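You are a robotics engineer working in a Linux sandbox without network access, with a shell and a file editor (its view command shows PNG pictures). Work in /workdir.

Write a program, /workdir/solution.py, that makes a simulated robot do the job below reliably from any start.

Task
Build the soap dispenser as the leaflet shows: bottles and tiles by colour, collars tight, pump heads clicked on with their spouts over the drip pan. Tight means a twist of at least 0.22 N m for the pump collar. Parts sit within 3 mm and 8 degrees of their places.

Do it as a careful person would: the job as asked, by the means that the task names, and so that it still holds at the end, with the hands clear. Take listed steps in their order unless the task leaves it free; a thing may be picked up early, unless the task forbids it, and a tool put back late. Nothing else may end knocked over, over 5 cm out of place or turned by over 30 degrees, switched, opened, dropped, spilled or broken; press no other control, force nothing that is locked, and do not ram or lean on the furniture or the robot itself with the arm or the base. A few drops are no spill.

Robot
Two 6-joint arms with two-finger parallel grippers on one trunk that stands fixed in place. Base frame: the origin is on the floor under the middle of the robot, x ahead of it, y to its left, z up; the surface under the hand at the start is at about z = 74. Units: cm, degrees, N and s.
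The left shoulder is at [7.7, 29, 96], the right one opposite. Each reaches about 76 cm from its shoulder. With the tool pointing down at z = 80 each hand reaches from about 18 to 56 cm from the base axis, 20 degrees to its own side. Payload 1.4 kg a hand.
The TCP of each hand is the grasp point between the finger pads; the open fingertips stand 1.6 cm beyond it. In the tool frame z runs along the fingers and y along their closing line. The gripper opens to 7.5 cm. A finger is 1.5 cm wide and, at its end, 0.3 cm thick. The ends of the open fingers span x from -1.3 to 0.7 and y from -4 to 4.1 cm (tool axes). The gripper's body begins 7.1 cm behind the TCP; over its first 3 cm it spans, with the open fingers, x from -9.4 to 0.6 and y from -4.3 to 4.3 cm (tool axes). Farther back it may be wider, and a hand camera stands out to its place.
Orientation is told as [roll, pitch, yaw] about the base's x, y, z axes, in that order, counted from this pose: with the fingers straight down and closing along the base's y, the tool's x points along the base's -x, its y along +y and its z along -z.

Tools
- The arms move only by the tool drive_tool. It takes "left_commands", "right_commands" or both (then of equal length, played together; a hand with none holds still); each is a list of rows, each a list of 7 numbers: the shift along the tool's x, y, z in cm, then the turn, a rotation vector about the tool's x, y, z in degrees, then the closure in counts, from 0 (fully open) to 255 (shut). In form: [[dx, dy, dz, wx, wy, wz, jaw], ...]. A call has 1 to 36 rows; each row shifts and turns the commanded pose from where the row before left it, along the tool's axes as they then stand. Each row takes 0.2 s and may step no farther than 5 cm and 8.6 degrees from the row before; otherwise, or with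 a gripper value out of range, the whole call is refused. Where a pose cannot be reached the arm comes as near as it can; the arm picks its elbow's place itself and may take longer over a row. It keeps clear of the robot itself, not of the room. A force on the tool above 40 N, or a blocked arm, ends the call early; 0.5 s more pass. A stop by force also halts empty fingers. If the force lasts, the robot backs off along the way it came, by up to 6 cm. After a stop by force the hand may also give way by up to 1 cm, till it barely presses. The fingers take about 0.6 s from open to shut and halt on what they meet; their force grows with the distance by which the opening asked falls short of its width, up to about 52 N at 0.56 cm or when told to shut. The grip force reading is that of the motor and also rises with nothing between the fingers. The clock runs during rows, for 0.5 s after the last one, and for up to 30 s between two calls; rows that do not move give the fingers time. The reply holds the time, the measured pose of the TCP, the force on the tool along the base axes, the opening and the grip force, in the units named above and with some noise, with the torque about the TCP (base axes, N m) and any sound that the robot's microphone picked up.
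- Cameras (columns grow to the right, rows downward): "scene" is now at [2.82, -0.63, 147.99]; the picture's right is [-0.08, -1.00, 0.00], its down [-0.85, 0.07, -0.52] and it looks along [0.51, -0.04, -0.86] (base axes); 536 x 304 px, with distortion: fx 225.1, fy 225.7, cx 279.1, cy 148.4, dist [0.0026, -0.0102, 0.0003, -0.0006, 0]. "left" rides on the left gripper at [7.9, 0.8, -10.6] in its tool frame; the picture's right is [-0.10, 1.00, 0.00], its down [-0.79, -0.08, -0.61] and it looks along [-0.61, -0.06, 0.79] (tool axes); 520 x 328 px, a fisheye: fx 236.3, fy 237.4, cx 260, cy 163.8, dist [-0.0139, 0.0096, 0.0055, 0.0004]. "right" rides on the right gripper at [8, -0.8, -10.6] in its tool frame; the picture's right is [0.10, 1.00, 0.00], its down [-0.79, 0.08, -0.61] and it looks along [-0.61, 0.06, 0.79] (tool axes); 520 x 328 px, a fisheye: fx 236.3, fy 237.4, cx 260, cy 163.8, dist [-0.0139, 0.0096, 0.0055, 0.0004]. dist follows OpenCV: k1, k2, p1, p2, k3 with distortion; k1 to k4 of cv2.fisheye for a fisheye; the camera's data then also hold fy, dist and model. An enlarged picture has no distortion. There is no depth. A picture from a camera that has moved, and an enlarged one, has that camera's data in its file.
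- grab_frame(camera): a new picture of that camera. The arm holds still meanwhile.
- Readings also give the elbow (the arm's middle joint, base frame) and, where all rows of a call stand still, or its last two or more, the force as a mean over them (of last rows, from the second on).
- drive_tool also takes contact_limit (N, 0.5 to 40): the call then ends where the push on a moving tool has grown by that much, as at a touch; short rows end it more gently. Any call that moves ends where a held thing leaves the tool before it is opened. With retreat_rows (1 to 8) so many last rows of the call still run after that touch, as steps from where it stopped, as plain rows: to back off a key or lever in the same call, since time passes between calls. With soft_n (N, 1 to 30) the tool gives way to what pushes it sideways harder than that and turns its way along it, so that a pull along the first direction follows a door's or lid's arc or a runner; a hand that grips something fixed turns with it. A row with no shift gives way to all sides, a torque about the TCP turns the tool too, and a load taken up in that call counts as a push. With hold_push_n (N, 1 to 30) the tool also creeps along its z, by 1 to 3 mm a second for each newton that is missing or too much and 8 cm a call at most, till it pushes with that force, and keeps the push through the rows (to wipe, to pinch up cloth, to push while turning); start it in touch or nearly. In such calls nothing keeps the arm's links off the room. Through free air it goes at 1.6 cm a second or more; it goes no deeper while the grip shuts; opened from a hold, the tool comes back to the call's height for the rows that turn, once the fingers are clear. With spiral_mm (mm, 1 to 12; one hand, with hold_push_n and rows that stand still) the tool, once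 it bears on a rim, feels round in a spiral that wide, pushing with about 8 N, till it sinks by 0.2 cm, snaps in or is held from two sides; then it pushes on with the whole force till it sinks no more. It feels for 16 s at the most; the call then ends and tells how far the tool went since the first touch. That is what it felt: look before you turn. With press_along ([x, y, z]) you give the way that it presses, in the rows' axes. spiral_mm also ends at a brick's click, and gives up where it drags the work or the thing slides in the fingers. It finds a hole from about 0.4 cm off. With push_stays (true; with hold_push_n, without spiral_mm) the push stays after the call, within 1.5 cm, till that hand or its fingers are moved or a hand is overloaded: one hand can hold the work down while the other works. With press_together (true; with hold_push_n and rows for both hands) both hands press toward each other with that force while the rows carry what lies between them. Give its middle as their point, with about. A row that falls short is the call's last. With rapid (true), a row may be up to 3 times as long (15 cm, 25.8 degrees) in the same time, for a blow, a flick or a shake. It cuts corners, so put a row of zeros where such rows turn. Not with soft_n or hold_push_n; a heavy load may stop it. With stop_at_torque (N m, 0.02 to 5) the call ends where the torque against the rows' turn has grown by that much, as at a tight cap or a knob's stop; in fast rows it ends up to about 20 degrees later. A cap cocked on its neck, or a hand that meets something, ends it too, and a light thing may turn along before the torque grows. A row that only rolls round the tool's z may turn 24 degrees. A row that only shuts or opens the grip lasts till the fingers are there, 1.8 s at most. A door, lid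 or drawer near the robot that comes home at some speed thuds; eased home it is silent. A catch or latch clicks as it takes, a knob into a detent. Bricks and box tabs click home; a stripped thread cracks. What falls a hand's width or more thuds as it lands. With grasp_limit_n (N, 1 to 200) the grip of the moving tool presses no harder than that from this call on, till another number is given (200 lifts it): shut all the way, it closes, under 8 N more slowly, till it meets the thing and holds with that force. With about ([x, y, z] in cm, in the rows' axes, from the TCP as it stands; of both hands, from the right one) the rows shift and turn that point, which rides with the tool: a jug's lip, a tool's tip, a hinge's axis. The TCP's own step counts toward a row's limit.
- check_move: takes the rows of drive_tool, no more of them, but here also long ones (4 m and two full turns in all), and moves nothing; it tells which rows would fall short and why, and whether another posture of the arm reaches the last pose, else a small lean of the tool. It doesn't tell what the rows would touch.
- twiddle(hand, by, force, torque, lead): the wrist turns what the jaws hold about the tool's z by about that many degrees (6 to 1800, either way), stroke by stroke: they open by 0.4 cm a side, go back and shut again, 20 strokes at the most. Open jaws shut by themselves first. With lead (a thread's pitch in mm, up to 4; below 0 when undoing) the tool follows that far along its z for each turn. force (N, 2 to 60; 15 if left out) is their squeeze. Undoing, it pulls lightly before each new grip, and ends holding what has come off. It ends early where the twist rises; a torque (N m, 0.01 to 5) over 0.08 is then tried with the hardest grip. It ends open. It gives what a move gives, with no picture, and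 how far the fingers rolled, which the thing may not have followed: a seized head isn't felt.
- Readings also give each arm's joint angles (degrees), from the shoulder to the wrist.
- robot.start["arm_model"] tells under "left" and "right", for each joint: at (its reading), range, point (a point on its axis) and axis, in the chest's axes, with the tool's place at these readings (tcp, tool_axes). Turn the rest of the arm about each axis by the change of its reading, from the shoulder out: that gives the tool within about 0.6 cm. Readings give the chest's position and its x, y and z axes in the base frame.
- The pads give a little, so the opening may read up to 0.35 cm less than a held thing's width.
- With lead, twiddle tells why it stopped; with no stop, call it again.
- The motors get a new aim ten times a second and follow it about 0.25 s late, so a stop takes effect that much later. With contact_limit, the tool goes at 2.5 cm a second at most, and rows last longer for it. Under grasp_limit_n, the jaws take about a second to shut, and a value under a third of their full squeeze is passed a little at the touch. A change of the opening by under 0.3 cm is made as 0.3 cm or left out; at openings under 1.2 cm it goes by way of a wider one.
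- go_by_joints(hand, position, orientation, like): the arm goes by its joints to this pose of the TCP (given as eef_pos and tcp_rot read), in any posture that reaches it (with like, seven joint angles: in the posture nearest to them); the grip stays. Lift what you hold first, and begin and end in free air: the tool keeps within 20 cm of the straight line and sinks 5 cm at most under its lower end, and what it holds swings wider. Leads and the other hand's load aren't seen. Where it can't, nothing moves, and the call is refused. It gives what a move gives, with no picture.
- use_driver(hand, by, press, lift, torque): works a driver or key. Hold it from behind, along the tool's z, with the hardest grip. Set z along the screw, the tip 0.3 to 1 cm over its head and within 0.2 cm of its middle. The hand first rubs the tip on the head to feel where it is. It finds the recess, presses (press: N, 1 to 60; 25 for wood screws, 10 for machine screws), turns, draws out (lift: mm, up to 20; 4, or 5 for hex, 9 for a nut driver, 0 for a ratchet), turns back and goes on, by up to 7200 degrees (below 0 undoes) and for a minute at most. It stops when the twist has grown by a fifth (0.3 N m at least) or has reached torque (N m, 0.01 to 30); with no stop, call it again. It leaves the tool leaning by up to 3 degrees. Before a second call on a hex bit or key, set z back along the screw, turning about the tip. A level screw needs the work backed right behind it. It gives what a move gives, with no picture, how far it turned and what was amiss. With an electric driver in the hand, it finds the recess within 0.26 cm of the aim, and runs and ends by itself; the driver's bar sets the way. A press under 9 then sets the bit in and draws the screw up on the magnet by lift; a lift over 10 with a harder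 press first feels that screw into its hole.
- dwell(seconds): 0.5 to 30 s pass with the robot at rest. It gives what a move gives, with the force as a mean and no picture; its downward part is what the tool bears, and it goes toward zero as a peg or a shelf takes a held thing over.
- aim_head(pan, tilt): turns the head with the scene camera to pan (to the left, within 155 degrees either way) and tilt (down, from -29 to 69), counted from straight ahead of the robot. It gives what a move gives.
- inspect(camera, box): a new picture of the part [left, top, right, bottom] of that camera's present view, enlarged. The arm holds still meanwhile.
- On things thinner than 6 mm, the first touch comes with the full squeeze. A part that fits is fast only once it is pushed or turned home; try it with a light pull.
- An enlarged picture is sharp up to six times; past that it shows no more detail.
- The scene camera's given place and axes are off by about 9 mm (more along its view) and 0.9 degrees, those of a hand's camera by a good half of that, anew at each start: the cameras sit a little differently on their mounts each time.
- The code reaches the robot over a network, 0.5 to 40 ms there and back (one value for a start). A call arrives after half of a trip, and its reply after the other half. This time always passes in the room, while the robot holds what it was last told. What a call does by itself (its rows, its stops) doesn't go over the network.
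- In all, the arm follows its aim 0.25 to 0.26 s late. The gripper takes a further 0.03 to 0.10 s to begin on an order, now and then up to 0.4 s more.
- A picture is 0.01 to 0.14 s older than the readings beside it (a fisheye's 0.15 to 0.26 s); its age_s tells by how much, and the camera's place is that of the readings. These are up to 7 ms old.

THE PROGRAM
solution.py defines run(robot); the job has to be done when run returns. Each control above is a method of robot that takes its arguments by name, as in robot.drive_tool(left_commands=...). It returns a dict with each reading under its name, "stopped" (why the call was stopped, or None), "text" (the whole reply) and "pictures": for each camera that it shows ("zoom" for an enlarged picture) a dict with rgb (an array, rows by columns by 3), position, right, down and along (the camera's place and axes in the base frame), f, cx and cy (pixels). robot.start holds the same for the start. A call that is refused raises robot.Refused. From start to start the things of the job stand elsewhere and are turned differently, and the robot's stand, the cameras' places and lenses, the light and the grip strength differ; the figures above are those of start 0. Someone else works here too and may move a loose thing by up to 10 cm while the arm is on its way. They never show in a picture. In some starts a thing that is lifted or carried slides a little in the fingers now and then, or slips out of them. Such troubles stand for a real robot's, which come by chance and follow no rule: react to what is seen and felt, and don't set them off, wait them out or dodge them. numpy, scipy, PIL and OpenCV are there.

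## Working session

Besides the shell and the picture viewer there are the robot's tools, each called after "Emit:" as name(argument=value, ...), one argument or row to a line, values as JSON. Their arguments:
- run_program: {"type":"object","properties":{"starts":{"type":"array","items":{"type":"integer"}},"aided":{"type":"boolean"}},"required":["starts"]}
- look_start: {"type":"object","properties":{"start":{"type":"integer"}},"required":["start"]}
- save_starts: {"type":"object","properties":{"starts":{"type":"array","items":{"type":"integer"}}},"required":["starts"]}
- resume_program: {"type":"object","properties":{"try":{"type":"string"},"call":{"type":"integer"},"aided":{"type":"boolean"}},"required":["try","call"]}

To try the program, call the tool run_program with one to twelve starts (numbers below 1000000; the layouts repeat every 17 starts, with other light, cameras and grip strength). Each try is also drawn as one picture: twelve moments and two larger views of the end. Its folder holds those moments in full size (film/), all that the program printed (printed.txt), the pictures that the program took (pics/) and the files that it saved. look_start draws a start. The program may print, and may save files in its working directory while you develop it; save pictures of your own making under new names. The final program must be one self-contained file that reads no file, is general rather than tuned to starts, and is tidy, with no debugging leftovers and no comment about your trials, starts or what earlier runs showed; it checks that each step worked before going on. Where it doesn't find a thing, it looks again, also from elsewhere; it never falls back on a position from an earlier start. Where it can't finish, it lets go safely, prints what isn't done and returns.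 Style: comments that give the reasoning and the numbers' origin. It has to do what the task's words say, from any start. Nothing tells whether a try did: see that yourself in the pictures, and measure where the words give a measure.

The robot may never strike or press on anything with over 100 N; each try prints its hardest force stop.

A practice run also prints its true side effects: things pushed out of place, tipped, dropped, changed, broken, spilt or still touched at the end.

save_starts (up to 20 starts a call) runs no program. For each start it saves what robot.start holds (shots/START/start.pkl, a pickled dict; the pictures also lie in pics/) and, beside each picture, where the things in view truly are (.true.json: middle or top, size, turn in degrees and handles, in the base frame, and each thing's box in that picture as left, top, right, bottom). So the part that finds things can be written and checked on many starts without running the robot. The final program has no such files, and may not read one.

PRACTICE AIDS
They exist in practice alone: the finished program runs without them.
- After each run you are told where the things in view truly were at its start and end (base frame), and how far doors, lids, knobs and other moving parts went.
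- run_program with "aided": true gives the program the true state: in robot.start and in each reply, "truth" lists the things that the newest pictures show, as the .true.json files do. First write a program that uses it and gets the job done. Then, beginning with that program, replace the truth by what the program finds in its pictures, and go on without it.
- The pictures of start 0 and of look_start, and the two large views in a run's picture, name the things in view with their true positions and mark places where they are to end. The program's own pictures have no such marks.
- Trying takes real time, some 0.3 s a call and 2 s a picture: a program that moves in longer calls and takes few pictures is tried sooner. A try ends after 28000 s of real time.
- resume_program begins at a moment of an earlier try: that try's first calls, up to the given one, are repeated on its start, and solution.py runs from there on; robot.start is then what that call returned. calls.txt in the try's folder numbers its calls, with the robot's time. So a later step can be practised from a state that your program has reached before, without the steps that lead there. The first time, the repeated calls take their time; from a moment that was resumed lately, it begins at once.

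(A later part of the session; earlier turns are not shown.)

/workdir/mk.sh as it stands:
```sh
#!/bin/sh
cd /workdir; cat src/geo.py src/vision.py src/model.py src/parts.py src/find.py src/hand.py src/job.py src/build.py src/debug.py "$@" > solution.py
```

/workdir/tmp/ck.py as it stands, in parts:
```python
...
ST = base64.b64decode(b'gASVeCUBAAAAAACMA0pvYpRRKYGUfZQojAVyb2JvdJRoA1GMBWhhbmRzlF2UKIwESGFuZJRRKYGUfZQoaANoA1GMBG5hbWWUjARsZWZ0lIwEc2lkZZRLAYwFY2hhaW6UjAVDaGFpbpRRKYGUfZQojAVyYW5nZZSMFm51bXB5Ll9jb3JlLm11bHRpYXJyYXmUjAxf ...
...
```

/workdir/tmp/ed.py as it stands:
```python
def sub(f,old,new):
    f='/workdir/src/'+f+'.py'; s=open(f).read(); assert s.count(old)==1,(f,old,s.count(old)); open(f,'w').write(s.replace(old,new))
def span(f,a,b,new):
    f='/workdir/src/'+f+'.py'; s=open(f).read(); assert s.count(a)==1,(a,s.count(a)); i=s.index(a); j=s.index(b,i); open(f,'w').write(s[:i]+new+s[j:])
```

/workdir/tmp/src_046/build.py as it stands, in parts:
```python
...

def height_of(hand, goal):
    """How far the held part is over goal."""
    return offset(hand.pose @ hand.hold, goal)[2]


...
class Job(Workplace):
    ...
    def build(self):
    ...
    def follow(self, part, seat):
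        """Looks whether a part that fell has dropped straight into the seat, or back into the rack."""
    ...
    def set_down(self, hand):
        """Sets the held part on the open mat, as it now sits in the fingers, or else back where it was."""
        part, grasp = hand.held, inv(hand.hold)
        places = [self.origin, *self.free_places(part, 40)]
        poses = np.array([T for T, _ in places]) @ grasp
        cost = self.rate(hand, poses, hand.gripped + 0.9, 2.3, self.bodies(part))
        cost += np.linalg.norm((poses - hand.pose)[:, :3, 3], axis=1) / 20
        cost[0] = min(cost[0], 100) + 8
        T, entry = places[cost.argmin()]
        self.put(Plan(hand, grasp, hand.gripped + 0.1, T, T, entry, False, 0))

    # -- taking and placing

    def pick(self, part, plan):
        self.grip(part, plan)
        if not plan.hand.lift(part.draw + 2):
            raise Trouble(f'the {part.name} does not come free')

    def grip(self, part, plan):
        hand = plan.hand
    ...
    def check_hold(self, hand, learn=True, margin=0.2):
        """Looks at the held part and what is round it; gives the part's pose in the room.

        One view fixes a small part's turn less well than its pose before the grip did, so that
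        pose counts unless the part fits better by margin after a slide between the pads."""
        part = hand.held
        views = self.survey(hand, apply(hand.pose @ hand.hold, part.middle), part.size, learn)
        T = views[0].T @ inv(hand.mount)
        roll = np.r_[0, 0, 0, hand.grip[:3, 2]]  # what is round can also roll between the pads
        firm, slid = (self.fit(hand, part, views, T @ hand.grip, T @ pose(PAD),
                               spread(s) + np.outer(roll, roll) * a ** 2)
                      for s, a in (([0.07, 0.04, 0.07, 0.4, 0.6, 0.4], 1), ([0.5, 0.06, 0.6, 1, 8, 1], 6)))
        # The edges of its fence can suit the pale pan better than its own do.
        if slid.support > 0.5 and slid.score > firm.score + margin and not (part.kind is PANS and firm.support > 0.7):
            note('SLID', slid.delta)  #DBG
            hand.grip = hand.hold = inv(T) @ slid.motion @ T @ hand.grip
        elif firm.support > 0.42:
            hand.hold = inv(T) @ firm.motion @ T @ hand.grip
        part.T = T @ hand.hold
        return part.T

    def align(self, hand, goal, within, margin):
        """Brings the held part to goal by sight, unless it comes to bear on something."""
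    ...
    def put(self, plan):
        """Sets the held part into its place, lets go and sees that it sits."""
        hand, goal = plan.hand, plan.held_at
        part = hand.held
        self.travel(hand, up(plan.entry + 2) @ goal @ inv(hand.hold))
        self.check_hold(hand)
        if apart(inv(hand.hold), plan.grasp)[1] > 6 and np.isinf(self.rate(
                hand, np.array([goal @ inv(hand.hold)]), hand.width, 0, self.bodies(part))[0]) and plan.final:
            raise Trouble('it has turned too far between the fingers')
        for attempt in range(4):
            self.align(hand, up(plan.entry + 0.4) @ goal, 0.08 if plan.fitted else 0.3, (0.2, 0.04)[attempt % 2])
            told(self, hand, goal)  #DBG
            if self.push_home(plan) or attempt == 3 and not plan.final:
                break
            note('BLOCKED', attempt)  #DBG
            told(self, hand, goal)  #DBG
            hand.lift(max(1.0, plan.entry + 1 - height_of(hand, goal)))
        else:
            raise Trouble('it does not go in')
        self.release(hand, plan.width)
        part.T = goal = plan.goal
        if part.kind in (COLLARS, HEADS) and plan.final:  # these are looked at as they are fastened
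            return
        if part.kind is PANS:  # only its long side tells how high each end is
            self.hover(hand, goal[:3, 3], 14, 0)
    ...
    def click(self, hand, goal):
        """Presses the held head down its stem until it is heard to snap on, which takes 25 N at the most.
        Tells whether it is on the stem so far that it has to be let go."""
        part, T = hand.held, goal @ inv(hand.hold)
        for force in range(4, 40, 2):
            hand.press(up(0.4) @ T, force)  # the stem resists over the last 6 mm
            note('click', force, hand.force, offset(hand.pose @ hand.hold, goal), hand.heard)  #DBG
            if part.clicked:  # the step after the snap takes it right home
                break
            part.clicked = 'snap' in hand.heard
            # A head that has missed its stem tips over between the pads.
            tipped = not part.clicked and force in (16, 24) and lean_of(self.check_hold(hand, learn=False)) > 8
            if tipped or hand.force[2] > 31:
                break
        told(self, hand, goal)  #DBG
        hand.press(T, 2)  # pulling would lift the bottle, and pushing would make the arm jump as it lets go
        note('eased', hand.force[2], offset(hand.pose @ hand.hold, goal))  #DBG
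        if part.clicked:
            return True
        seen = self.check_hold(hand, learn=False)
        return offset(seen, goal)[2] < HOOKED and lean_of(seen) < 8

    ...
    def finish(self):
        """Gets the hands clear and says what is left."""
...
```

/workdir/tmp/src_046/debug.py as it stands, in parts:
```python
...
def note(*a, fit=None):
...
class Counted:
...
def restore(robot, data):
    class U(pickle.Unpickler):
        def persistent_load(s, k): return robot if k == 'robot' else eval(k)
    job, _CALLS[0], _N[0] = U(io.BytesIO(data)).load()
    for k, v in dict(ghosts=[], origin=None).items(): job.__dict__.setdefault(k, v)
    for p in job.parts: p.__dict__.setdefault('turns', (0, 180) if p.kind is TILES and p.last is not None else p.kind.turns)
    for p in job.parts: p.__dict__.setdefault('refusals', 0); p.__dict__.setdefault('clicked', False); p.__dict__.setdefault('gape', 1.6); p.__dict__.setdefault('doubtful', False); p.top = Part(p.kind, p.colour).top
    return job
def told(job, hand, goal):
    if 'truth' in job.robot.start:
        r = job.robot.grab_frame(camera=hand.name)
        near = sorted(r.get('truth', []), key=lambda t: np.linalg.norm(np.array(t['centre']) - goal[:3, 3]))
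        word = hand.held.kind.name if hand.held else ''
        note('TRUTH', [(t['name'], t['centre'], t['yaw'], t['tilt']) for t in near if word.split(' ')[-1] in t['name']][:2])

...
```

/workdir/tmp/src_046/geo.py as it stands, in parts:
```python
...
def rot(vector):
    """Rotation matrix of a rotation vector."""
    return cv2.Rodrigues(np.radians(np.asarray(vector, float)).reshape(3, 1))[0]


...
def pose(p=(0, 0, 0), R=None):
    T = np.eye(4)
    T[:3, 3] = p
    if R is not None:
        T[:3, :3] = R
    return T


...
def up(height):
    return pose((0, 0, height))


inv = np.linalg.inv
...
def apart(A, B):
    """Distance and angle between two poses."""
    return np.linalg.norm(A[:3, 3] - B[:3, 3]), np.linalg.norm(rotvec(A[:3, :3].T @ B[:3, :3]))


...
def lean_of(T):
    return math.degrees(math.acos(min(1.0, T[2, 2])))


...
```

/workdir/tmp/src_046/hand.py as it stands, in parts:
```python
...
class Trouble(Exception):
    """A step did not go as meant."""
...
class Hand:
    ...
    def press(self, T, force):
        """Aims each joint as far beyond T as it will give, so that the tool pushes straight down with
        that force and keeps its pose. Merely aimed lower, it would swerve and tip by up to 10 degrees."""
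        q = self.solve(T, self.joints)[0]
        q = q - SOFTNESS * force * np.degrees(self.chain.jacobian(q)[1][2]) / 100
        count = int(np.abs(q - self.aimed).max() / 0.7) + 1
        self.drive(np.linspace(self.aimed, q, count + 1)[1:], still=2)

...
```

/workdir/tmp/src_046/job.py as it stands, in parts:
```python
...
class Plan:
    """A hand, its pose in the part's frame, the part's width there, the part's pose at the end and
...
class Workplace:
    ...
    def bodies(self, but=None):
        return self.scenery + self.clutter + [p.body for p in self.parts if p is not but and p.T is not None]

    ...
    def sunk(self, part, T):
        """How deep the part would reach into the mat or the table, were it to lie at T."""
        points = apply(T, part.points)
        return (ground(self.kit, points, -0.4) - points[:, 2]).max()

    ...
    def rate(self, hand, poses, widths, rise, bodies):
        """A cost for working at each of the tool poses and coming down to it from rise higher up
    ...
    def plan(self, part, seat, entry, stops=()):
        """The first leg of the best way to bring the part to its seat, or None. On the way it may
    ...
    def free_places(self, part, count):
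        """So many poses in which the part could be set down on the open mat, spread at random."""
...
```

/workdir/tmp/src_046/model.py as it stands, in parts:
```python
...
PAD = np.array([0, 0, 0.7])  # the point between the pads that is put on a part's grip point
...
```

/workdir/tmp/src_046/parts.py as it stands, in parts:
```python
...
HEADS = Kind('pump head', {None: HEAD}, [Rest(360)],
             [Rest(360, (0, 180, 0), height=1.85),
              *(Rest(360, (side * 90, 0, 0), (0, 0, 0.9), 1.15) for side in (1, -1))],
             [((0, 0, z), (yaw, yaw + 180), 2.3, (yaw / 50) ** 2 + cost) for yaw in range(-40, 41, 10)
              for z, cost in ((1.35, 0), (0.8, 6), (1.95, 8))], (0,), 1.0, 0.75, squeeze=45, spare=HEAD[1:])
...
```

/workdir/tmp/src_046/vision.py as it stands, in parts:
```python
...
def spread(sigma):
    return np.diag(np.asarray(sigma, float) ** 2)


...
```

```bash
cd /workdir && python3 - <<'E'
import glob,re
for f in sorted(glob.glob('runs/*/say.txt')):
    on=False; cur=None; out=[]
    for l in open(f):
        if '=====' in l:
            on='head' in l and 'final True' in l; head=l.split('=====')[1].strip()[:60]
        if not on: continue
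        if ' felt ' in l:
            v=re.findall(r'-?\d+\.\d*',l.split('felt')[1]); cur=[f[5:-8],l.split()[0],head,v[:3],None,False,0]; out.append(cur)
        elif ' click ' in l and cur:
            if cur[4] is None: cur[4]=l.split('click')[1].strip()[:70]
            cur[6]+=1
        if 'snap' in l and cur: cur[5]=True
    for c in out:
        if float(c[3][2])>0.74 or not c[5]: print(*c)
E
```

```text
024_start18 1145 pink pump head right final True tilts 28.0 28.0 cost 8.55 [5 ['0.47', '0.16', '0.9'] None False 0
024_start24 1130 green pump head right final True tilts 42.0 42.0 cost 8.08 [ ['0.35', '0.21', '0.8'] None False 0
024_start27 1209 orange pump head left final True tilts 48.0 48.0 cost 8.83 [ ['0.43', '-0.48', '0.87'] None False 0
024_start27 1217 orange pump head left final True tilts 48.0 48.0 cost 8.83 [ ['0.47', '-0.4', '1.02'] None False 0
024_start33 1211 pink pump head left final True tilts 34.51 35.0 cost 7.14 [5 ['0.31', '-0.05', '0.77'] None False 0
029_start20 1107 green pump head left final True tilts 35.0 35.0 cost 6.95 [5 ['0.42', '-0.05', '0.93'] None False 0
029_start30 1058 green pump head left final True tilts 35.03 35.0 cost 7.68 [ ['0.59', '-0.25', '0.96'] None False 0
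029_start30 1069 green pump head left final True tilts 35.03 35.0 cost 7.68 [ ['0.49', '-0.11', '0.89'] None False 0
029_start30 1181 pink pump head left final True tilts 40.91 42.0 cost 7.74 [5 ['0.52', '-0.11', '0.82'] None False 0
036_start112 1056 green pump head right final True tilts 11.58 10.0 cost 4.96  ['-0.08', '-0.05', '0.97'] None False 0
036_start113 1089 green pump head right final True tilts 8.3 10.0 cost 3.33 [4 ['-0.02', '-0.06', '1.32'] None False 0
036_start113 1094 green pump head right final True tilts 8.3 10.0 cost 3.33 [4 ['-0.03', '-0.11', '1.3'] None False 0
036_start113 1099 green pump head right final True tilts 8.3 10.0 cost 3.33 [4 ['-0.02', '-0.05', '1.3'] None False 0
036_start113 1106 green pump head right final True tilts 8.3 10.0 cost 3.33 [4 ['-0.01', '-0.06', '1.35'] None False 0
036_start113 1121 green pump head right final True tilts 8.3 10.0 cost 3.33 [4 ['0.66', '5.47', '1.71'] None False 0
036_start113 1130 green pump head right final True tilts 8.3 10.0 cost 3.33 [4 ['0.47', '5.44', '1.7'] None False 0
036_start113 1139 green pump head right final True tilts 8.3 10.0 cost 3.33 [4 ['0.5', '5.37', '1.75'] None False 0
036_start113 1148 green pump head right final True tilts 8.3 10.0 cost 3.33 [4 ['0.23', '5.24', '1.71'] None False 0
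036_start116 1108 green pump head left final True tilts 42.0 42.0 cost 8.36 [5 ['0.41', '-0.08', '0.82'] None False 0
036_start116 1114 green pump head left final True tilts 42.0 42.0 cost 8.36 [5 ['0.4', '-0.11', '0.83'] None False 0
036_start116 1121 green pump head left final True tilts 42.0 42.0 cost 8.36 [5 ['0.41', '-0.1', '0.83'] None False 0
036_start116 1128 green pump head left final True tilts 42.0 42.0 cost 8.36 [5 ['0.46', '-0.19', '0.88'] None False 0
038_start113 1044 green pump head right final True tilts 30.0 30.0 cost 14.87  ['-0.18', '-0.02', '-0.11'] None False 0
039_start204 1102 green pump head left final True tilts 27.99 28.0 cost 6.8 [5 ['0.39', '-0.12', '0.86'] 10.81 [ 0.34 -0.15  0.77 -1.12 -1.35  0.05] True 12
039_start207 1026 green pump head left final True tilts 34.99 35.0 cost 6.95 [ ['0.27', '-0.08', '0.8'] 6.38 [ 0.24  0.    0.6  -0.48 -1.12  0.01] True 6
039_start209 1034 green pump head left final True tilts 35.0 35.0 cost 6.95 [5 ['0.34', '-0.04', '0.82'] 12.62 [ 0.36 -0.02  0.79 -0.09 -1.64  0.24] True 5
039_start219 1005 green pump head left final True tilts 35.0 35.0 cost 6.91 [5 ['0.48', '0.', '0.87'] 10.23 [ 0.43 -0.02  0.82 -0.28 -2.14 -0.  ] True 10
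039_start220 1244 orange pump head right final True tilts 41.09 42.0 cost 7.66 ['0.41', '0.1', '0.62'] 5.86 [ 0.34  0.19  0.57  0.92 -1.7   0.07] False 12
040_start2 1288 green pump head left final True tilts 53.92 54.0 cost 12.88  ['0.43', '-0.17', '0.78'] 9.25 [ 0.42 -0.23  0.74 -1.   -2.19 -0.  ] False 12
040_start7 1844 green pump head right final True tilts 42.0 42.0 cost 8.11 [ ['0.34', '0.16', '0.6'] 5.22 [ 0.39  0.19  0.61  1.13 -1.85 -0.11] False 12
040_start7 1868 green pump head right final True tilts 42.0 42.0 cost 8.11 [ ['0.6', '0.36', '0.27'] 5.14 [ 0.35  0.17  0.21  1.17 -1.71  0.02] False 12
040_start7 1960 pink pump head right final True tilts 35.0 35.0 cost 8.57 [5 ['0.35', '0.11', '0.55'] 6.33 [ 0.36  0.17  0.49  0.6  -1.66  0.08] False 12
041_start10 3452 pink pump head left final True tilts 42.0 42.0 cost 7.72 [43 ['0.95', '-0.39', '1.12'] 8.32 [ 0.57 -0.15  0.9  -1.33 -3.15  0.87] False 12
041_start2 775 green pump head left final True tilts 41.96 42.0 cost 11.22  ['0.5', '-0.21', '0.66'] 6.12 [ 0.39 -0.24  0.48 -0.95 -1.63 -0.01] False 12
041_start5 926 pink pump head left final True tilts 42.66 42.0 cost 8.8 [53 ['0.44', '-0.21', '0.71'] 5.1 [ 0.5  -0.18  0.6  -0.94 -2.03  0.21] False 12
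041_start5 958 pink pump head left final True tilts 42.66 42.0 cost 8.8 [53 ['0.35', '-0.23', '0.11'] 6.12 [ 0.34 -0.23  0.06 -1.08 -1.81 -0.05] False 12
041_start7 913 green pump head right final True tilts 42.0 42.0 cost 8.08 [ ['0.52', '0.23', '0.89'] 7.26 [ 0.4   0.29  0.88  1.46 -2.21 -0.09] True 12
041_start7 1002 pink pump head right final True tilts 34.71 35.0 cost 7.76 [ ['0.35', '0.16', '0.59'] 7.21 [ 0.33  0.13  0.51  0.68 -1.45 -0.05] False 12
046_start307 1095 pink pump head right final True tilts 28.0 28.0 cost 6.16 [5 ['0.14', '-0.03', '0.99'] 4 [-0.6   0.85 13.49] [ 0.1  -0.05  0.84  0.06 -0.36 -0.07] False 18
046_start307 1161 pink pump head right final True tilts 30.85 48.0 cost 5.56 [ ['0.55', '0.2', '1.36'] None False 0
046_start307 1169 pink pump head right final True tilts 30.85 48.0 cost 5.56 [ ['0.55', '0.18', '0.87'] 4 [-3.42 -2.84  6.68] [ 0.47  0.13  0.66  0.43 -1.35 -0.17] False 14
046_start307 1196 pink pump head right final True tilts 30.85 48.0 cost 5.56 [ ['0.71', '0.22', '0.74'] 4 [-1.93 -0.63  6.77] [ 0.34  0.09  0.6   0.41 -1.03 -0.16] False 15
046_start307 1227 pink pump head right final True tilts 30.85 48.0 cost 5.56 [ ['0.74', '0.18', '0.76'] 4 [-0.46  0.1   7.17] [ 0.42  0.05  0.58  0.19 -1.22 -0.32] False 14
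046_start307 1258 pink pump head right final True tilts 30.85 48.0 cost 5.56 [ ['-0.25', '-0.09', '0.65'] None False 0
046_start313 1078 green pump head right final True tilts 42.0 42.0 cost 8.08 [ ['0.34', '0.17', '0.8'] 4 [-4.09 -2.68  5.44] [ 0.16  0.02  0.4   0.   -0.38 -0.04] True 5
046_start322 1085 green pump head left final True tilts 42.0 42.0 cost 8.08 [5 ['0.35', '-0.04', '0.75'] 4 [-5.46  1.87  5.58] [ 0.17  0.    0.41 -0.2  -0.38 -0.21] True 6
```

```bash
cd /workdir && cat ck.sh tmp/ed.py && sed -n '/^class Fit/,/^def /p' src/vision.py
```

```text
#!/bin/sh
# ck.sh run n [seats] : writes tmp/ck.py with the checkpoint embedded
python3 -c "
import base64;print('import base64\nST = base64.b64decode(%r)' % base64.b64encode(open('/workdir/runs/$1/ck$2.pkl','rb').read()))
print('''def run(robot):
    robot = Counted(robot)
    job = restore(robot, ST)
    job.seats = job.seats[:${3:-99}]
    try:
        job.build()
    except Trouble as why:
        print(why)
    job.finish()''')" > /workdir/tmp/ck.py
/workdir/mk.sh /workdir/tmp/ck.py $4
def sub(f,old,new):
    f='/workdir/src/'+f+'.py'; s=open(f).read(); assert s.count(old)==1,(f,old,s.count(old)); open(f,'w').write(s.replace(old,new))
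def span(f,a,b,new):
    f='/workdir/src/'+f+'.py'; s=open(f).read(); assert s.count(a)==1,(a,s.count(a)); i=s.index(a); j=s.index(b,i); open(f,'w').write(s[:i]+new+s[j:])
class Fit:
    """Moves bodies as one until their outlines lie on the views' edges.

    prior is the covariance of that motion in the frame pivot. Results: motion; cov; support, the
    share of the expected rim that is there; weakest, that share among the edges that fix the worst
    fixed sideways shift (a long thing's ends); shown, the points that should be in view;
    count, those that were found; score, to compare fits.
    """
    PIXEL_ERROR = 2.0  # an edge is good to half a pixel, but the 16 or so points along it err alike

    def __init__(self, views, bodies, others, pivot, prior, small=False, rounds=3, tries=3000):
        # A small part needs its creases too, as a glossy face can look like the background.
        self.caution = 0.008 if small else 0.004
        self.pivot, self.delta, self.cov = pivot, np.zeros(6), prior
        self.support = self.weakest = self.count = self.score = 0
        self.firmness = np.linalg.inv(prior + 1e-10 * np.eye(6))
        for n in range(rounds):
            moved = [(solids, self.motion @ T) for solids, T in bodies]
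            seen = [(v, outline(v, moved, others, small)) for v in views]
            seen = [(v, e) for v, e in seen if len(e['uv'])]
            self.seen = seen  #DBG
            self.shown = sum(len(e['uv']) for _, e in seen)
            if self.shown < 8:
                self.score, self.cov = 0, prior
                return
            J = np.vstack([sensitivity(v, e, self.motion @ pivot) for v, e in seen])
            scatter = np.percentile(np.sqrt(np.einsum('ij,jk,ik->i', J, prior, J)), 85)
            reach = int(np.clip(3 * scatter + 3, 5, (60, 12, 5)[min(n, 2)]))
            marks, offsets = (np.vstack(x) for x in zip(*(edge_marks(v, e, reach) for v, e in seen)))
            starts = self.search(J, marks, prior, tries) if n == 0 else [np.zeros(6)]
            widths = (3, 2, 1.4, 1, 1) if n < 2 else (1.2, 1, 0.8, 0.8)
            best = max((self.settle(J, marks, offsets, step, widths) for step in starts),
                       key=lambda result: result[0])
            self.score, step, self.cov, clarity = best
            self.found = clarity > 0.2  #DBG
            self.clarity, self.J = clarity, J  #DBG
            self.delta = self.delta + step
        rim, found = ~np.concatenate([e['crease'] for _, e in seen]), clarity > 0.2
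        self.support, self.count = found[rim].sum() / max(rim.sum(), 1), int(found.sum())
        expected, there = (rows.T @ rows + np.eye(2) for rows in (J[rim, :2], J[rim & (clarity > 0.27), :2]))
        self.weakest = np.linalg.eigvals(np.linalg.solve(expected, there)).real.min()

    @property
    def motion(self):
        return nudge(self.delta, self.pivot)

    def search(self, J, marks, prior, tries):
        """Good starting motions: random ones are scored, and the best are varied ever less."""
        rng = np.random.default_rng(0)
        some = rng.permutation(len(J))[:300]
        J, marks = J[some].astype(np.float32), marks[some].astype(np.float32)
        reach = marks.shape[1] // 2
        root = np.linalg.cholesky(prior + 1e-10 * np.eye(6))
        # Later rounds vary each direction by about the same number of pixels.
        stiffness = J.T @ J / len(J)
        pool = np.vstack([np.zeros(6), rng.standard_normal((tries, 6)) @ root.T])
        for width in (max(reach / 8, 2.5), max(reach / 14, 2), 2, 1.5):
            blurred = np.zeros((len(J), 2 * reach + 3), np.float32)
            for k in range(-int(2 * width), int(2 * width) + 1):
                lo, hi = max(0, k), 2 * reach + 1 + min(0, k)
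                part = blurred[:, 1 + lo:1 + hi]
                np.maximum(part, marks[:, lo - k:hi - k] * math.exp(-0.5 * (k / width) ** 2), out=part)
            where = np.clip(np.rint(pool.astype(np.float32) @ J.T) + reach + 1, 0, 2 * reach + 2)
            score = blurred[np.arange(len(J)), where.astype(int)].mean(1)
            score -= self.caution * np.einsum('ij,jk,ik->i', pool, self.firmness, pool)
            best = pool[np.argsort(-score)[:40]]
            vary = np.linalg.cholesky(np.linalg.inv(3 * self.firmness + 3 * stiffness / width ** 2))
            pool = np.repeat(best, tries // 80, axis=0)
            pool = np.vstack([best, pool + rng.standard_normal(pool.shape) @ vary.T])
        return [np.zeros(6), *best[[0, 3, 10, 25, 39]]]

    def settle(self, J, marks, offsets, step, widths):
        """Least squares on the likeliest edge near each point, with ever less tolerance."""
        rows = np.arange(len(J))
        for width in widths:
            miss = offsets - (J @ step)[:, None]
            likely = marks / (1 + (miss / (1.5 * width)) ** 2) ** 2
            pick = likely.argmax(1)
            w = likely[rows, pick]
            scale = 1 / self.PIXEL_ERROR ** 2
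            cov = np.linalg.inv(self.firmness + scale * (J.T * w) @ J)
            step = cov @ (scale * (J.T * w) @ offsets[rows, pick] - self.firmness @ self.delta)
        total = self.delta + step
        clarity = (marks * (np.abs(offsets - (J @ step)[:, None]) < 1.5)).max(1)
        return w.mean() - self.caution * total @ self.firmness @ total, step, cov, clarity
```

```bash
cd /workdir && python3 - <<'E'
import sys; sys.path.insert(0,'tmp')
from ed import *
span('build',"        roll = np.r_[0, 0, 0, hand.grip[:3, 2]]","        # The edges of its fence can suit",'''
        def fit(grip, sigma, rolled):
            roll = np.r_[0, 0, 0, rolled * grip[:3, 2]]  # what is round can also roll between the pads
            return self.fit(hand, part, views, T @ grip, T @ pose(PAD), spread(sigma) + np.outer(roll, roll))

        firm = fit(hand.grip, [0.07, 0.04, 0.07, 0.4, 0.6, 0.4], 1)
        # A head that bears on the edge of its stem can tip over farther than one fit would follow.
        tips = range(-48, 49, 12) if part.kind is HEADS and firm.support < 0.6 else [0]
        grips = [pose(PAD, rot([0, tip, 0])) @ pose(-PAD) @ hand.grip for tip in tips]
        slid, grip = max(((fit(grip, [0.5, 0.06, 0.6, 1, 8, 1], 6), grip) for grip in grips), key=lambda r: r[0].score)
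''')
sub('build',"hand.grip = hand.hold = inv(T) @ slid.motion @ T @ hand.grip","hand.grip = hand.hold = inv(T) @ slid.motion @ T @ grip")
sub('build',"note('SLID', slid.delta)","note('SLID', slid.delta, apart(grip, hand.grip))")
span('build',"        if apart(inv(hand.hold), plan.grasp)[1] > 6 and","            self.align(hand, up(plan.entry + 0.4)",'''        for attempt in range(4):
            if apart(inv(hand.hold), plan.grasp)[1] > 6 and np.isinf(self.rate(
                    hand, np.array([goal @ inv(hand.hold)]), hand.width, 0, self.bodies(part))[0]) and plan.final:
                raise Trouble('it has turned too far between the fingers')
            if attempt and part.kind is HEADS and plan.final:
                # The play of bottle and insert can set the stem farther off than the 2.5 mm that the head catches.
                goal = plan.held_at = pose(rot([0, 0, 60 + 120 * attempt]) @ [0.17, 0, 0]) @ plan.goal
''')
sub('build',"        hand.press(T, 2)  # pulling would lift the bottle, and pushing would make the arm jump as it lets go\n",
"        # Pulling would lift the bottle, and pushing would make the arm jump as it lets go.\n        hand.press(T if part.clicked else up(0.4) @ T, 2)\n")
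E
./ck.sh 046_start307 731; grep -n CHECKPOINT runs/046_start307/say.txt | tail -5
```

```text
1087:1020 CHECKPOINT 695 green pump head cpu 129.92 
1147:1066 CHECKPOINT 731 pink pump head cpu 135.53 
1253:1142 CHECKPOINT 794 pink pump head cpu 151.99 
1496:1263 CHECKPOINT 938 pink pump head cpu 159.3 
1551:1302 CHECKPOINT 971 orange pump head cpu 162.19 
```

Emit:
resume_program(
  try="046_start307",
  call=731,
  aided=true,
)

```text
start 307: the program ran to its end; ended at 1149 s after 69 calls; force stops 0; side effects: none; picture: runs/047_start307/film.png
truly, at the start (base frame, cm): green refill bottle middle [54.0, 20.2, 80.2], turned -90.0 degrees; green name tile middle [42.5, 12.4, 76.4], turned -90.0 degrees; pump insert middle [55.5, -25.5, 82.1], turned -90.0 degrees; pink refill bottle middle [54.0, 12.4, 80.2], turned -90.0 degrees; pink name tile middle [42.5, 28.0, 76.4], turned -90.0 degrees; pump insert middle [55.5, -31.0, 82.1], turned -90.0 degrees; orange refill bottle middle [68.6, 22.6, 76.3], turned 90.0 degrees; orange name tile middle [42.5, 20.2, 76.4], turned -90.0 degrees; pump insert middle [55.5, -36.5, 82.1], turned -90.0 degrees; black yoke middle [38.0, -5.0, 76.2], turned -90.0 degrees; steel drip pan middle [34.0, 20.0, 75.6], turned -90.0 degrees; pump collar middle [50.7, -21.1, 75.9], turned -148.0 degrees; pump head middle [34.1, -23.4, 75.8], turned -113.0 degrees; pump collar middle [50.5, -37.3, 75.9], turned -4.0 degrees; pump head middle [40.0, -36.2, 75.8], turned 139.0 degrees; pump collar middle [50.0, -43.3, 75.9], turned 50.0 degrees
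truly, at the end (base frame, cm): green refill bottle middle [52.6, 1.5, 81.8], turned 0.0 degrees; green name tile middle [48.8, 1.6, 78.0], turned -90.0 degrees; pump insert middle [52.6, 1.5, 83.7], turned -92.0 degrees; pink refill bottle middle [52.6, -5.0, 81.8], turned -90.0 degrees; pink name tile middle [48.7, -4.9, 78.0], turned -90.0 degrees; pump insert middle [52.5, -5.0, 83.7], turned -92.0 degrees; orange refill bottle middle [52.6, -11.6, 81.8], turned 89.0 degrees; orange name tile middle [48.8, -11.6, 78.0], turned -90.0 degrees; pump insert middle [52.5, -11.6, 83.7], turned -90.0 degrees; black yoke middle [52.5, -5.1, 84.9], turned -90.0 degrees; steel drip pan middle [45.5, -5.1, 77.2], turned -90.0 degrees; pump collar middle [52.6, -11.6, 86.6], turned -161.0 degrees; pump head middle [50.5, 1.6, 90.1], turned -91.0 degrees; pump collar middle [52.6, -5.0, 86.6], turned 15.0 degrees; pump head middle [50.4, -11.6, 90.1], turned -90.0 degrees; pump collar middle [52.6, 1.5, 86.6], turned 52.0 degrees
The dispenser is built.
```

```bash
cd /workdir && grep -E ' (felt|click|align|BLOCKED|=====|SLID|TROUBLE|eased)' runs/047_start307/say.txt | cut -c1-160
```

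```text
0 ===== pink pump head right final True tilts 28.0 28.0 cost 6.16 [53.15 -6.13 89.1 ] 
1091 align [-0.01 -0.13 -0.16 -0.27 -0.03 -0.18] 
1093 align [-0.02  0.03  0.04  0.01  0.15 -0.32] 
1095 felt [ 0.03  0.05  0.7   0.2  -0.13  0.06] 
1096 click 4 [-3.97 -1.7   5.28] [-0.03  0.01  0.43  0.17  0.06 -0.  ]  
1098 click 6 [-6.71 -3.53  6.94] [-0.04  0.    0.34  0.03  0.27 -0.  ]  
1099 click 8 [-1.55 -0.26  9.34] [-0.13 -0.03  0.05 -0.03  0.42  0.25]  
1100 click 10 [-4.81 -2.49  9.23] [-0.16 -0.06 -0.18 -0.26  0.79  0.24] snap 
1101 click 12 [-0.19  0.52 13.6 ] [-0.16 -0.06 -0.18 -0.27  0.78  0.23] snap 
1103 eased 0.98 [-0.11 -0.08 -0.03 -0.1   0.51  0.28] 
1106 ===== orange pump head right final True tilts 19.99 20.0 cost 5.55 [ 53.26 -12.73  89.1 ] 
1127 align [ 0.05  0.12  0.04  0.07  0.11 -0.11] 
1129 align [ 0.04 -0.    0.07 -0.07  0.05 -0.15] 
1132 felt [ 0.02 -0.02  0.49  0.03 -0.31 -0.18] 
1133 click 4 [-0.72 -0.23  6.65] [-0.1   0.03  0.4   0.07  0.27  0.14]  
1134 click 6 [-5.57 -1.57  7.52] [-0.11 -0.02  0.34  0.01  0.41  0.09]  
1136 click 8 [-3.69 -1.9   9.52] [-0.1  -0.03  0.27  0.01  0.31  0.11]  
1137 click 10 [ 1.04  0.98 14.03] [-0.11 -0.04  0.23 -0.03  0.35  0.11]  
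1138 click 12 [-0.12  0.63 14.77] [-0.15 -0.04  0.05  0.01  0.31  0.06]  
1139 click 14 [-3.62 -0.7  13.04] [-0.13 -0.06 -0.29 -0.02  0.82  0.1 ] snap 
1140 click 16 [-2.33 -0.71 16.1 ] [-0.15 -0.07 -0.34 -0.09  1.    0.1 ] snap 
1142 eased 3.99 [-0.09 -0.07 -0.07  0.09  0.35  0.07] 
```

```bash
cd /workdir && cat > tmp/x6.py <<'E'
def run(robot):
    robot = Counted(robot)
    job = restore(robot, ST)
    for seat, shift in zip(job.seats[-2:], ((0.36, 0, 0), (-0.3, 0.25, 0))):
        seat.T = pose(shift) @ seat.T
    try:
        job.build()
    except Trouble as why:
        print(why)
    job.finish()
E
./ck.sh 046_start307 731 99 tmp/x6.py
```

```text
(no output)
```

Emit:
resume_program(
  try="046_start307",
  call=731,
  aided=true,
)

```text
start 307: the program ran to its end; ended at 1212 s after 150 calls; force stops 0; side effects: none; picture: runs/048_start307/film.png
truly, at the start (base frame, cm): green refill bottle middle [54.0, 20.2, 80.2], turned -90.0 degrees; green name tile middle [42.5, 12.4, 76.4], turned -90.0 degrees; pump insert middle [55.5, -25.5, 82.1], turned -90.0 degrees; pink refill bottle middle [54.0, 12.4, 80.2], turned -90.0 degrees; pink name tile middle [42.5, 28.0, 76.4], turned -90.0 degrees; pump insert middle [55.5, -31.0, 82.1], turned -90.0 degrees; orange refill bottle middle [68.6, 22.6, 76.3], turned 90.0 degrees; orange name tile middle [42.5, 20.2, 76.4], turned -90.0 degrees; pump insert middle [55.5, -36.5, 82.1], turned -90.0 degrees; black yoke middle [38.0, -5.0, 76.2], turned -90.0 degrees; steel drip pan middle [34.0, 20.0, 75.6], turned -90.0 degrees; pump collar middle [50.7, -21.1, 75.9], turned -148.0 degrees; pump head middle [34.1, -23.4, 75.8], turned -113.0 degrees; pump collar middle [50.5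, -37.3, 75.9], turned -4.0 degrees; pump head middle [40.0, -36.2, 75.8], turned 139.0 degrees; pump collar middle [50.0, -43.3, 75.9], turned 50.0 degrees
truly, at the end (base frame, cm): green refill bottle middle [52.6, 1.6, 81.8], turned 0.0 degrees; green name tile middle [48.8, 1.6, 78.0], turned -90.0 degrees; pump insert middle [52.6, 1.5, 83.7], turned -92.0 degrees; pink refill bottle middle [52.6, -5.0, 81.8], turned -90.0 degrees; pink name tile middle [48.8, -4.9, 78.0], turned -90.0 degrees; pump insert middle [52.6, -5.0, 83.7], turned -91.0 degrees; orange refill bottle middle [52.6, -11.5, 81.8], turned 90.0 degrees; orange name tile middle [48.8, -11.6, 78.0], turned -90.0 degrees; pump insert middle [52.6, -11.5, 83.7], turned -89.0 degrees; black yoke middle [52.5, -5.1, 84.9], turned -90.0 degrees; steel drip pan middle [45.5, -5.1, 77.2], turned -90.0 degrees; pump collar middle [52.6, -11.5, 86.6], turned -161.0 degrees; pump head middle [50.5, 1.6, 90.1], turned -91.0 degrees; pump collar middle [52.6, -5.0, 86.6], turned 15.0 degrees; pump head middle [50.4, -11.6, 90.1], turned -89.0 degrees; pump collar middle [52.6, 1.6, 86.6], turned 52.0 degrees
The dispenser is built.
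```

```bash
cd /workdir && grep -E ' (felt|click|align|BLOCKED|=====|SLID|TROUBLE|eased|STUDIED)' runs/048_start307/say.txt | cut -c1-160
```

```text
0 ===== pink pump head right final True tilts 28.0 28.0 cost 6.16 [53.51 -6.13 89.1 ] 
1091 align [-0.02 -0.08 -0.11 -0.28  0.06 -0.22] 
1093 align [ 0.01 -0.04  0.03  0.08  0.1  -0.06] 
1096 felt [ 0.32  0.02  0.92  0.49 -1.21  0.04] 
1098 click 4 [-2.62 -1.07 10.55] [ 0.28 -0.01  0.85  0.06 -0.62  0.24]  
1099 click 6 [ 0.02  0.28 14.82] [ 0.27 -0.05  0.81  0.11 -0.87  0.2 ]  
1100 click 8 [-4.82 -1.91 14.88] [ 0.24 -0.06  0.71  0.03 -0.7   0.22]  
1101 click 10 [-1.84 -0.05 18.94] [ 0.3  -0.05  0.68  0.03 -0.82  0.27]  
1102 click 12 [-5.   -2.59 19.  ] [ 0.29 -0.07  0.56 -0.02 -0.79  0.2 ]  
1103 click 14 [-2.11 -1.37 18.56] [ 0.49 -0.07  0.23 -0.15 -1.13  0.02]  
1104 click 16 [ 0.06  0.21 13.1 ] [ 0.41 -0.03 -0.55 -0.3  -0.34 -0.04] snap 
1106 click 18 [-0.46  0.36 15.19] [ 0.39 -0.02 -0.59 -0.29 -0.28 -0.06] snap 
1108 eased 0.02 [ 0.47 -0.02 -0.19  0.08 -0.66 -0.32] 
1113 ===== orange pump head right final True tilts 19.99 20.0 cost 5.57 [ 52.96 -12.48  89.1 ] 
1133 align [-0.06  0.07  0.04 -0.05  0.16 -0.07] 
1135 align [ 0.08  0.01  0.09 -0.07 -0.26 -0.12] 
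1138 felt [ 0.1  -0.03  0.93  0.06 -0.85 -0.18] 
1140 click 4 [-1.54 -0.58 12.34] [ 0.08  0.    0.79  0.06 -0.39  0.04]  
1141 click 6 [-4.65 -1.79 13.27] [ 0.07 -0.01  0.77  0.03 -0.34  0.07]  
1142 click 8 [-1.67 -0.15 17.85] [ 0.05 -0.01  0.75  0.03 -0.34  0.07]  
1143 click 10 [-5.09 -1.81 18.85] [ 0.06 -0.01  0.72  0.04 -0.38  0.06]  
1144 click 12 [-4.34 -0.84 22.06] [ 0.04 -0.02  0.63  0.06 -0.44  0.06]  
1145 click 14 [-4.89 -1.74 23.78] [ 0.   -0.04  0.44 -0.14  0.    0.05]  
1146 click 16 [-5.12 -1.93 24.68] [-0.06 -0.06  0.32 -0.21  0.15  0.04]  
1148 click 18 [-2.59 -0.21 26.24] [-0.1  -0.09  0.14 -0.28  0.23 -0.28]  
1149 click 20 [-4.53 -1.64 25.3 ] [-0.1  -0.11 -0.14 -0.41  0.6  -0.26]  
1150 click 22 [-3.82 -1.11 27.84] [-0.11 -0.12 -0.14 -0.42  0.62 -0.26]  
1151 click 24 [-4.23 -0.9  29.74] [-0.13 -0.14 -0.27 -0.46  0.9  -0.29]  
1153 click 26 [-3.15 -1.05 31.89] [-0.09 -0.18 -0.29 -0.48  0.61  0.44]  
1155 eased 5.94 [ 0.16 -0.01  0.82  0.21 -0.64  0.48] 
1155 BLOCKED 0 
1158 SLID [-0.09 -0.   -0.11 -0.52  0.15 -1.63] (np.float64(0.0), np.float64(0.0)) 
1158 align [-0.12 -0.09 -0.04 -0.18  0.73  0.32] 
1160 align [ 0.03  0.08  0.   -0.16  0.25 -0.1 ] 
1163 felt [ 0.05  0.06  0.88  0.18 -0.42  0.19] 
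1165 click 4 [-5.36 -1.53  9.68] [ 0.03  0.04  0.79  0.17 -0.31  0.12]  
1166 click 6 [-6.55 -2.45 12.65] [ 0.03  0.08  0.76  0.19 -0.13  0.24]  
1167 click 8 [-5.22 -1.99 15.3 ] [ 0.01  0.07  0.72  0.15 -0.05  0.27]  
1168 click 10 [-2.42 -0.95 19.36] [-0.    0.05  0.67  0.08  0.02  0.25]  
1169 click 12 [-4.47 -1.75 21.8 ] [0.01 0.06 0.63 0.08 0.02 0.25]  
1170 click 14 [-4.02 -1.04 23.55] [-0.09  0.01  0.48  0.05  0.05  0.22]  
1171 click 16 [-3.12 -0.1  25.63] [-0.18 -0.04  0.34  0.01  0.24  0.26]  
1173 click 18 [-2.94 -0.29 25.75] [-0.18 -0.06  0.13 -0.21  0.61  0.29]  
1174 click 20 [-3.56 -1.24 25.57] [-0.22 -0.08 -0.05 -0.29  0.78  0.28]  
1175 click 22 [-3.25 -0.77 28.17] [-0.23 -0.08 -0.14 -0.33  0.88  0.26]  
1176 click 24 [-3.   -0.6  30.72] [-0.24 -0.09 -0.22 -0.37  0.97  0.25]  
1178 click 26 [-7.42 -2.02 31.87] [-0.23 -0.08 -0.29 -0.37  0.97  0.36]  
1179 eased 10.58 [ 0.08  0.03  0.83  0.19 -0.46  0.27] 
1179 BLOCKED 1 
1183 align [-0.15  0.06 -0.2  -0.08  0.28 -0.26] 
1185 align [ 0.03  0.06  0.14 -0.18 -0.02  0.02] 
1188 felt [ 0.13  0.05  0.87  0.17 -0.94  0.12] 
1189 click 4 [-6.05 -1.53  8.79] [ 0.13  0.01  0.79  0.19 -0.5   0.12]  
1190 click 6 [-3.96 -0.88 12.19] [ 0.11 -0.    0.79  0.27 -0.69  0.13]  
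1191 click 8 [-0.29  0.43 17.51] [ 0.08 -0.01  0.76  0.26 -0.64  0.11]  
1192 click 10 [-0.81 -0.14 19.26] [ 0.05 -0.03  0.66  0.18 -0.45  0.1 ]  
1194 click 12 [-3.76 -1.11 20.87] [ 0.04 -0.03  0.62  0.15 -0.36  0.09]  
1195 click 14 [-3.57 -0.74 23.48] [-0.09 -0.08  0.46 -0.04  0.2   0.1 ]  
1196 click 16 [-4.94 -1.8  24.23] [-0.12 -0.09  0.36 -0.1   0.34  0.1 ]  
1197 click 18 [-4.22 -2.22 24.61] [-0.23 -0.01  0.12 -0.22  0.24  0.17]  
1198 click 20 [-4.18 -1.88 25.44] [-0.28 -0.02 -0.09 -0.32  0.48  0.17]  
1200 click 22 [-2.59 -0.78 27.63] [-0.32 -0.03 -0.18 -0.4   0.66  0.17]  
1201 click 24 [-5.92 -2.34 28.33] [-0.33 -0.03 -0.26 -0.44  0.85  0.18]  
1202 click 26 [-3.24 -1.14 24.16] [-0.21 -0.03 -0.76 -0.58  0.93  0.93] snap 
1203 click 28 [ 0.03 -0.07 26.28] [-0.21 -0.04 -0.97 -0.59  0.94  0.93] snap 
1205 eased 3.16 [ 0.14  0.15 -0.    0.21 -0.71  0.97] 
```

```bash
cd /workdir && grep -h ' click 6 ' runs/046_*/say.txt | sed 's/.*\] \[//' | awk '{print $3}' | sort -n | tr '\n' ' '; echo; grep -h ' click 4 ' runs/046_*/say.txt | sed 's/.*\] \[//' | awk '{print $3}' | sort -n | tr '\n' ' '
cat > tmp/x6.py <<'E'
def run(robot):
    robot = Counted(robot)
    job = restore(robot, ST)
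    for seat, shift in zip(job.seats[-2:], ((0.5, 0.1, 0), (0.4, -0.25, 0))):
        seat.T = pose(shift) @ seat.T
    try:
        job.build()
    except Trouble as why:
        print(why)
    job.finish()
E
./ck.sh 046_start307 731 99 tmp/x6.py
```

```text
0.27 0.3 0.31 0.32 0.33 0.35 0.36 0.36 0.37 0.37 0.38 0.4 0.41 0.41 0.42 0.44 0.46 0.5 0.59 0.63 0.67 0.79 
0.36 0.37 0.39 0.4 0.41 0.41 0.42 0.43 0.43 0.45 0.45 0.45 0.45 0.45 0.48 0.5 0.5 0.58 0.6 0.66 0.67 0.84 
```

Emit:
resume_program(
  try="046_start307",
  call=731,
  aided=true,
)

```text
start 307: the program ran to its end; ended at 1805 s after 249 calls; force stops 0; side effects: none; picture: runs/049_start307/film.png
truly, at the start (base frame, cm): green refill bottle middle [54.0, 20.2, 80.2], turned -90.0 degrees; green name tile middle [42.5, 12.4, 76.4], turned -90.0 degrees; pump insert middle [55.5, -25.5, 82.1], turned -90.0 degrees; pink refill bottle middle [54.0, 12.4, 80.2], turned -90.0 degrees; pink name tile middle [42.5, 28.0, 76.4], turned -90.0 degrees; pump insert middle [55.5, -31.0, 82.1], turned -90.0 degrees; orange refill bottle middle [68.6, 22.6, 76.3], turned 90.0 degrees; orange name tile middle [42.5, 20.2, 76.4], turned -90.0 degrees; pump insert middle [55.5, -36.5, 82.1], turned -90.0 degrees; black yoke middle [38.0, -5.0, 76.2], turned -90.0 degrees; steel drip pan middle [34.0, 20.0, 75.6], turned -90.0 degrees; pump collar middle [50.7, -21.1, 75.9], turned -148.0 degrees; pump head middle [34.1, -23.4, 75.8], turned -113.0 degrees; pump collar middle [50.5, -37.3, 75.9], turned -4.0 degrees; pump head middle [40.0, -36.2, 75.8], turned 139.0 degrees; pump collar middle [50.0, -43.3, 75.9], turned 50.0 degrees
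truly, at the end (base frame, cm): green refill bottle middle [52.6, 1.6, 81.8], turned 0.0 degrees; green name tile middle [48.8, 1.6, 78.0], turned -90.0 degrees; pump insert middle [52.6, 1.6, 83.7], turned -92.0 degrees; pink refill bottle middle [52.6, -5.0, 81.8], turned -90.0 degrees; pink name tile middle [48.7, -4.9, 78.0], turned -90.0 degrees; pump insert middle [52.5, -4.9, 83.7], turned -92.0 degrees; orange refill bottle middle [52.5, -11.5, 81.8], turned 90.0 degrees; orange name tile middle [48.8, -11.6, 78.0], turned -90.0 degrees; pump insert middle [52.5, -11.6, 83.7], turned -89.0 degrees; black yoke middle [52.6, -4.9, 84.9], turned -90.0 degrees; steel drip pan middle [45.5, -5.1, 77.2], turned -90.0 degrees; pump collar middle [52.5, -11.5, 86.6], turned -161.0 degrees; pump head middle [50.5, 1.6, 90.1], turned -91.0 degrees; pump collar middle [52.6, -5.0, 86.6], turned 15.0 degrees; pump head middle [40.0, -36.2, 75.8], turned 139.0 degrees; pump collar middle [52.6, 1.6, 86.6], turned 52.0 degrees
pink pump head: it has turned too far between the fingers
pump head: a pose is out of reach
pink pump head: no hand can take it there
pink pump head: the pump head is not where it was
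pink pump head: the pump head is not where it was
pink pump head: no hand can take it there
pink pump head: no hand can take it there
pink pump head: no hand can take it there
pink pump head: no hand can take it there
Not done: pink pump head, orange pump head
```

```bash
cd /workdir && grep -E ' (felt|click (4|6|16|24) |snap|align|BLOCKED|=====|SLID|TROUBLE|eased|STUDIED)' runs/049_start307/say.txt | cut -c1-130 | head -90
```

```text
0 ===== pink pump head right final True tilts 28.0 28.0 cost 6.16 [53.65 -6.03 89.1 ] 
1090 align [-0.08 -0.15 -0.2  -0.23 -0.1  -0.35] 
1092 align [-0.05 -0.04  0.03 -0.07  0.25 -0.19] 
1094 felt [ 0.13 -0.04  0.99  0.21 -0.35 -0.1 ] 
1096 click 4 [-5.01 -2.02 10.05] [ 0.13 -0.09  0.87  0.07 -0.26  0.18]  
1097 click 6 [-5.98 -2.93 12.39] [ 0.16 -0.09  0.74 -0.08 -0.11  0.16]  
1102 click 16 [-2.22 -1.94 10.28] [ 0.52 -0.05 -0.5  -0.4  -0.39 -0.04]  
1102 SLID [-0.37  0.02  0.09 -7.65 11.62 -1.67] (np.float64(1.1470460879698534), np.float64(48.00000117348933)) 
1104 eased -0.43 [-0.75 -0.14  0.78  2.13 60.07  7.11] 
1104 SLID [-0.03 -0.   -0.04 -1.4   4.81 -0.42] (np.float64(0.0), np.float64(0.0)) 
1104 BLOCKED 0 
1106 TROUBLE pink pump head it has turned too far between the fingers 
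1255 STUDIED pump head 0.47 [ 49.85 -14.15  77.07] -122.16 106.71 [f378]
1288 TROUBLE pink pump head no hand can take it there 
1323 TROUBLE pink pump head the pump head is not where it was 
1471 STUDIED pump head 0.39 [42.86  3.65 77.31] 83.15 71.09 [f403]
1504 TROUBLE pink pump head the pump head is not where it was 
1656 STUDIED pump head 0.39 [ 45.52 -13.73  78.26] -90.12 113.34 [f425]
1689 TROUBLE pink pump head no hand can take it there 
1726 TROUBLE pink pump head no hand can take it there 
1762 TROUBLE pink pump head no hand can take it there 
1798 TROUBLE pink pump head no hand can take it there 
```

```bash
cd /workdir && sed -n 100,129p src/model.py && python3 - <<'E'
import sys; sys.path.insert(0,'tmp')
from ed import *
sub('build','''def height_of(hand, goal):''','''def swivel(angle):
    """A turn about the line between the pads, in the tool's frame."""
    return pose(PAD, rot([0, angle, 0])) @ pose(-PAD)


def height_of(hand, goal):''')
sub('build',"[pose(PAD, rot([0, tip, 0])) @ pose(-PAD) @ hand.grip for tip in tips]","[swivel(tip) @ hand.grip for tip in tips]")
span('build','''        """Sets the held part on the open mat, as it now sits''',"    # -- taking and placing",'''        """Sets the held part on the open mat, as it now sits in the fingers, or else back where it was.
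        If it has turned too far for either, it is set down on an edge, as nearly level as the arm allows."""
        part, grasp = hand.held, inv(hand.hold)
        T, entry = self.origin
        plans = [Plan(hand, grasp, hand.gripped + 0.1, T, T, entry, False, 8)]
        for (T, entry), tip in itertools.product(self.free_places(part, 40), range(-60, 61, 15)):
            held_at = T @ grasp @ swivel(tip) @ hand.hold
            held_at = up(self.sunk(part, held_at)) @ held_at
            plans.append(Plan(hand, grasp, hand.gripped + 0.1, T, held_at, entry, False, 3 * abs(tip)))
        poses = np.array([plan.held_at for plan in plans]) @ grasp
        cost = self.rate(hand, poses, hand.gripped + 0.9, 2.3, self.bodies(part)) + [plan.cost for plan in plans]
        self.put(plans[np.argmin(cost + np.linalg.norm((poses - hand.pose)[:, :3, 3], axis=1) / 20)])

''')
span('build',"            # A head that has missed its stem tips over","        told(self, hand, goal)  #DBG\n        # Pulling",'''            # A head that has missed its stem stays high, and would tip over between the pads from 15 N on.
            missed = not part.clicked and (height_of(hand, goal) > HEADS.caught
                                           or force in (16, 24) and lean_of(self.check_hold(hand, learn=False)) > 8)
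            if missed or hand.force[2] > 31:
                break
''')
E
./ck.sh 046_start307 731 99 tmp/x6.py
```

```text
# The hand, in the tool's frame. A finger's sections: z, x of its slanted edge, and the y of its
# inner and outer face counted from its pad.
SECTIONS = [(1.42, -0.6, 0, 0.28), (-1.24, -2.85, 0.06, 0.77), (-3.35, -4.63, 0.2, 1.64), (-5.2, -7.5, 0.4, 2.5)]
FINGERS = [[Solid([(x, side * y, z) for z, back, inner, outer in SECTIONS[k:k + 2]
                   for x in (0.63, back) for y in (inner, outer)], 'dark', spacing=0.15) for k in range(3)]
           + [block((-9.4, min(side * 0.4, side * 3), -6.6), (0.8, max(side * 0.4, side * 3), -5.0), 'dark', mute=True)]
           for side in (1, -1)]
PALM = [block((-9.4, -4.6, -8.9), (0.9, 4.6, -5.9), 'dark', mute=True)]
WRIST = [lathe([(2.9, -15), (2.9, -8.9)], 'dark', (-4.4, 0), 12, spacing=1.5),
         block((-10, -4.5, -24), (2, 4.5, -15), 'dark', spacing=1.5),
         block((-1.5, -0.9, -12.5), (7, 0.9, -11.3), 'dark', spacing=1.0)]
CAMERA = block((-1.3, -1.3, -2.4), (1.3, 1.3, 0.1), 'dark', spacing=0.8)  # in the camera's own frame
# Points over the hand's surface, too dense for a post to slip between them.
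FINGER_SKIN = np.array([(x, y, z) for z in np.arange(1.55, -6.7, -0.5)
                        for back, inner, outer in [[np.interp(-z, -np.array(SECTIONS)[:, 0], column)
                                                    for column in np.array(SECTIONS)[:, 1:].T]]
                        for x in np.linspace(back, 0.63, int((1.8 - back) / 0.6))
                        for y in ((inner, (inner + outer) / 2, outer) if x == back else (outer,))])
BODY_SKIN = np.vstack([[(x, y, -5.9 if abs(y) < 2 else -5.0)
                        for x in np.linspace(-9.4, 0.9, 18) for y in np.linspace(-4.6, 4.6, 16)],
                       PALM[0].points[::4], *(s.points for s in WRIST)])
FINGERTIP = 1.5  # how far the shut fingers end beyond the TCP
PAD = np.array([0, 0, 0.7])  # the point between the pads that is put on a part's grip point
PLATE = [block((-10, -46.5, 80), (16.3, 46.5, 84.5), 'other', mute=True, spacing=50)]  # it carries the arms


def finger_skin(opening):
    return np.vstack([FINGER_SKIN * (1, side, 1) + (0, side * opening / 2, 0) for side in (1, -1)])
```

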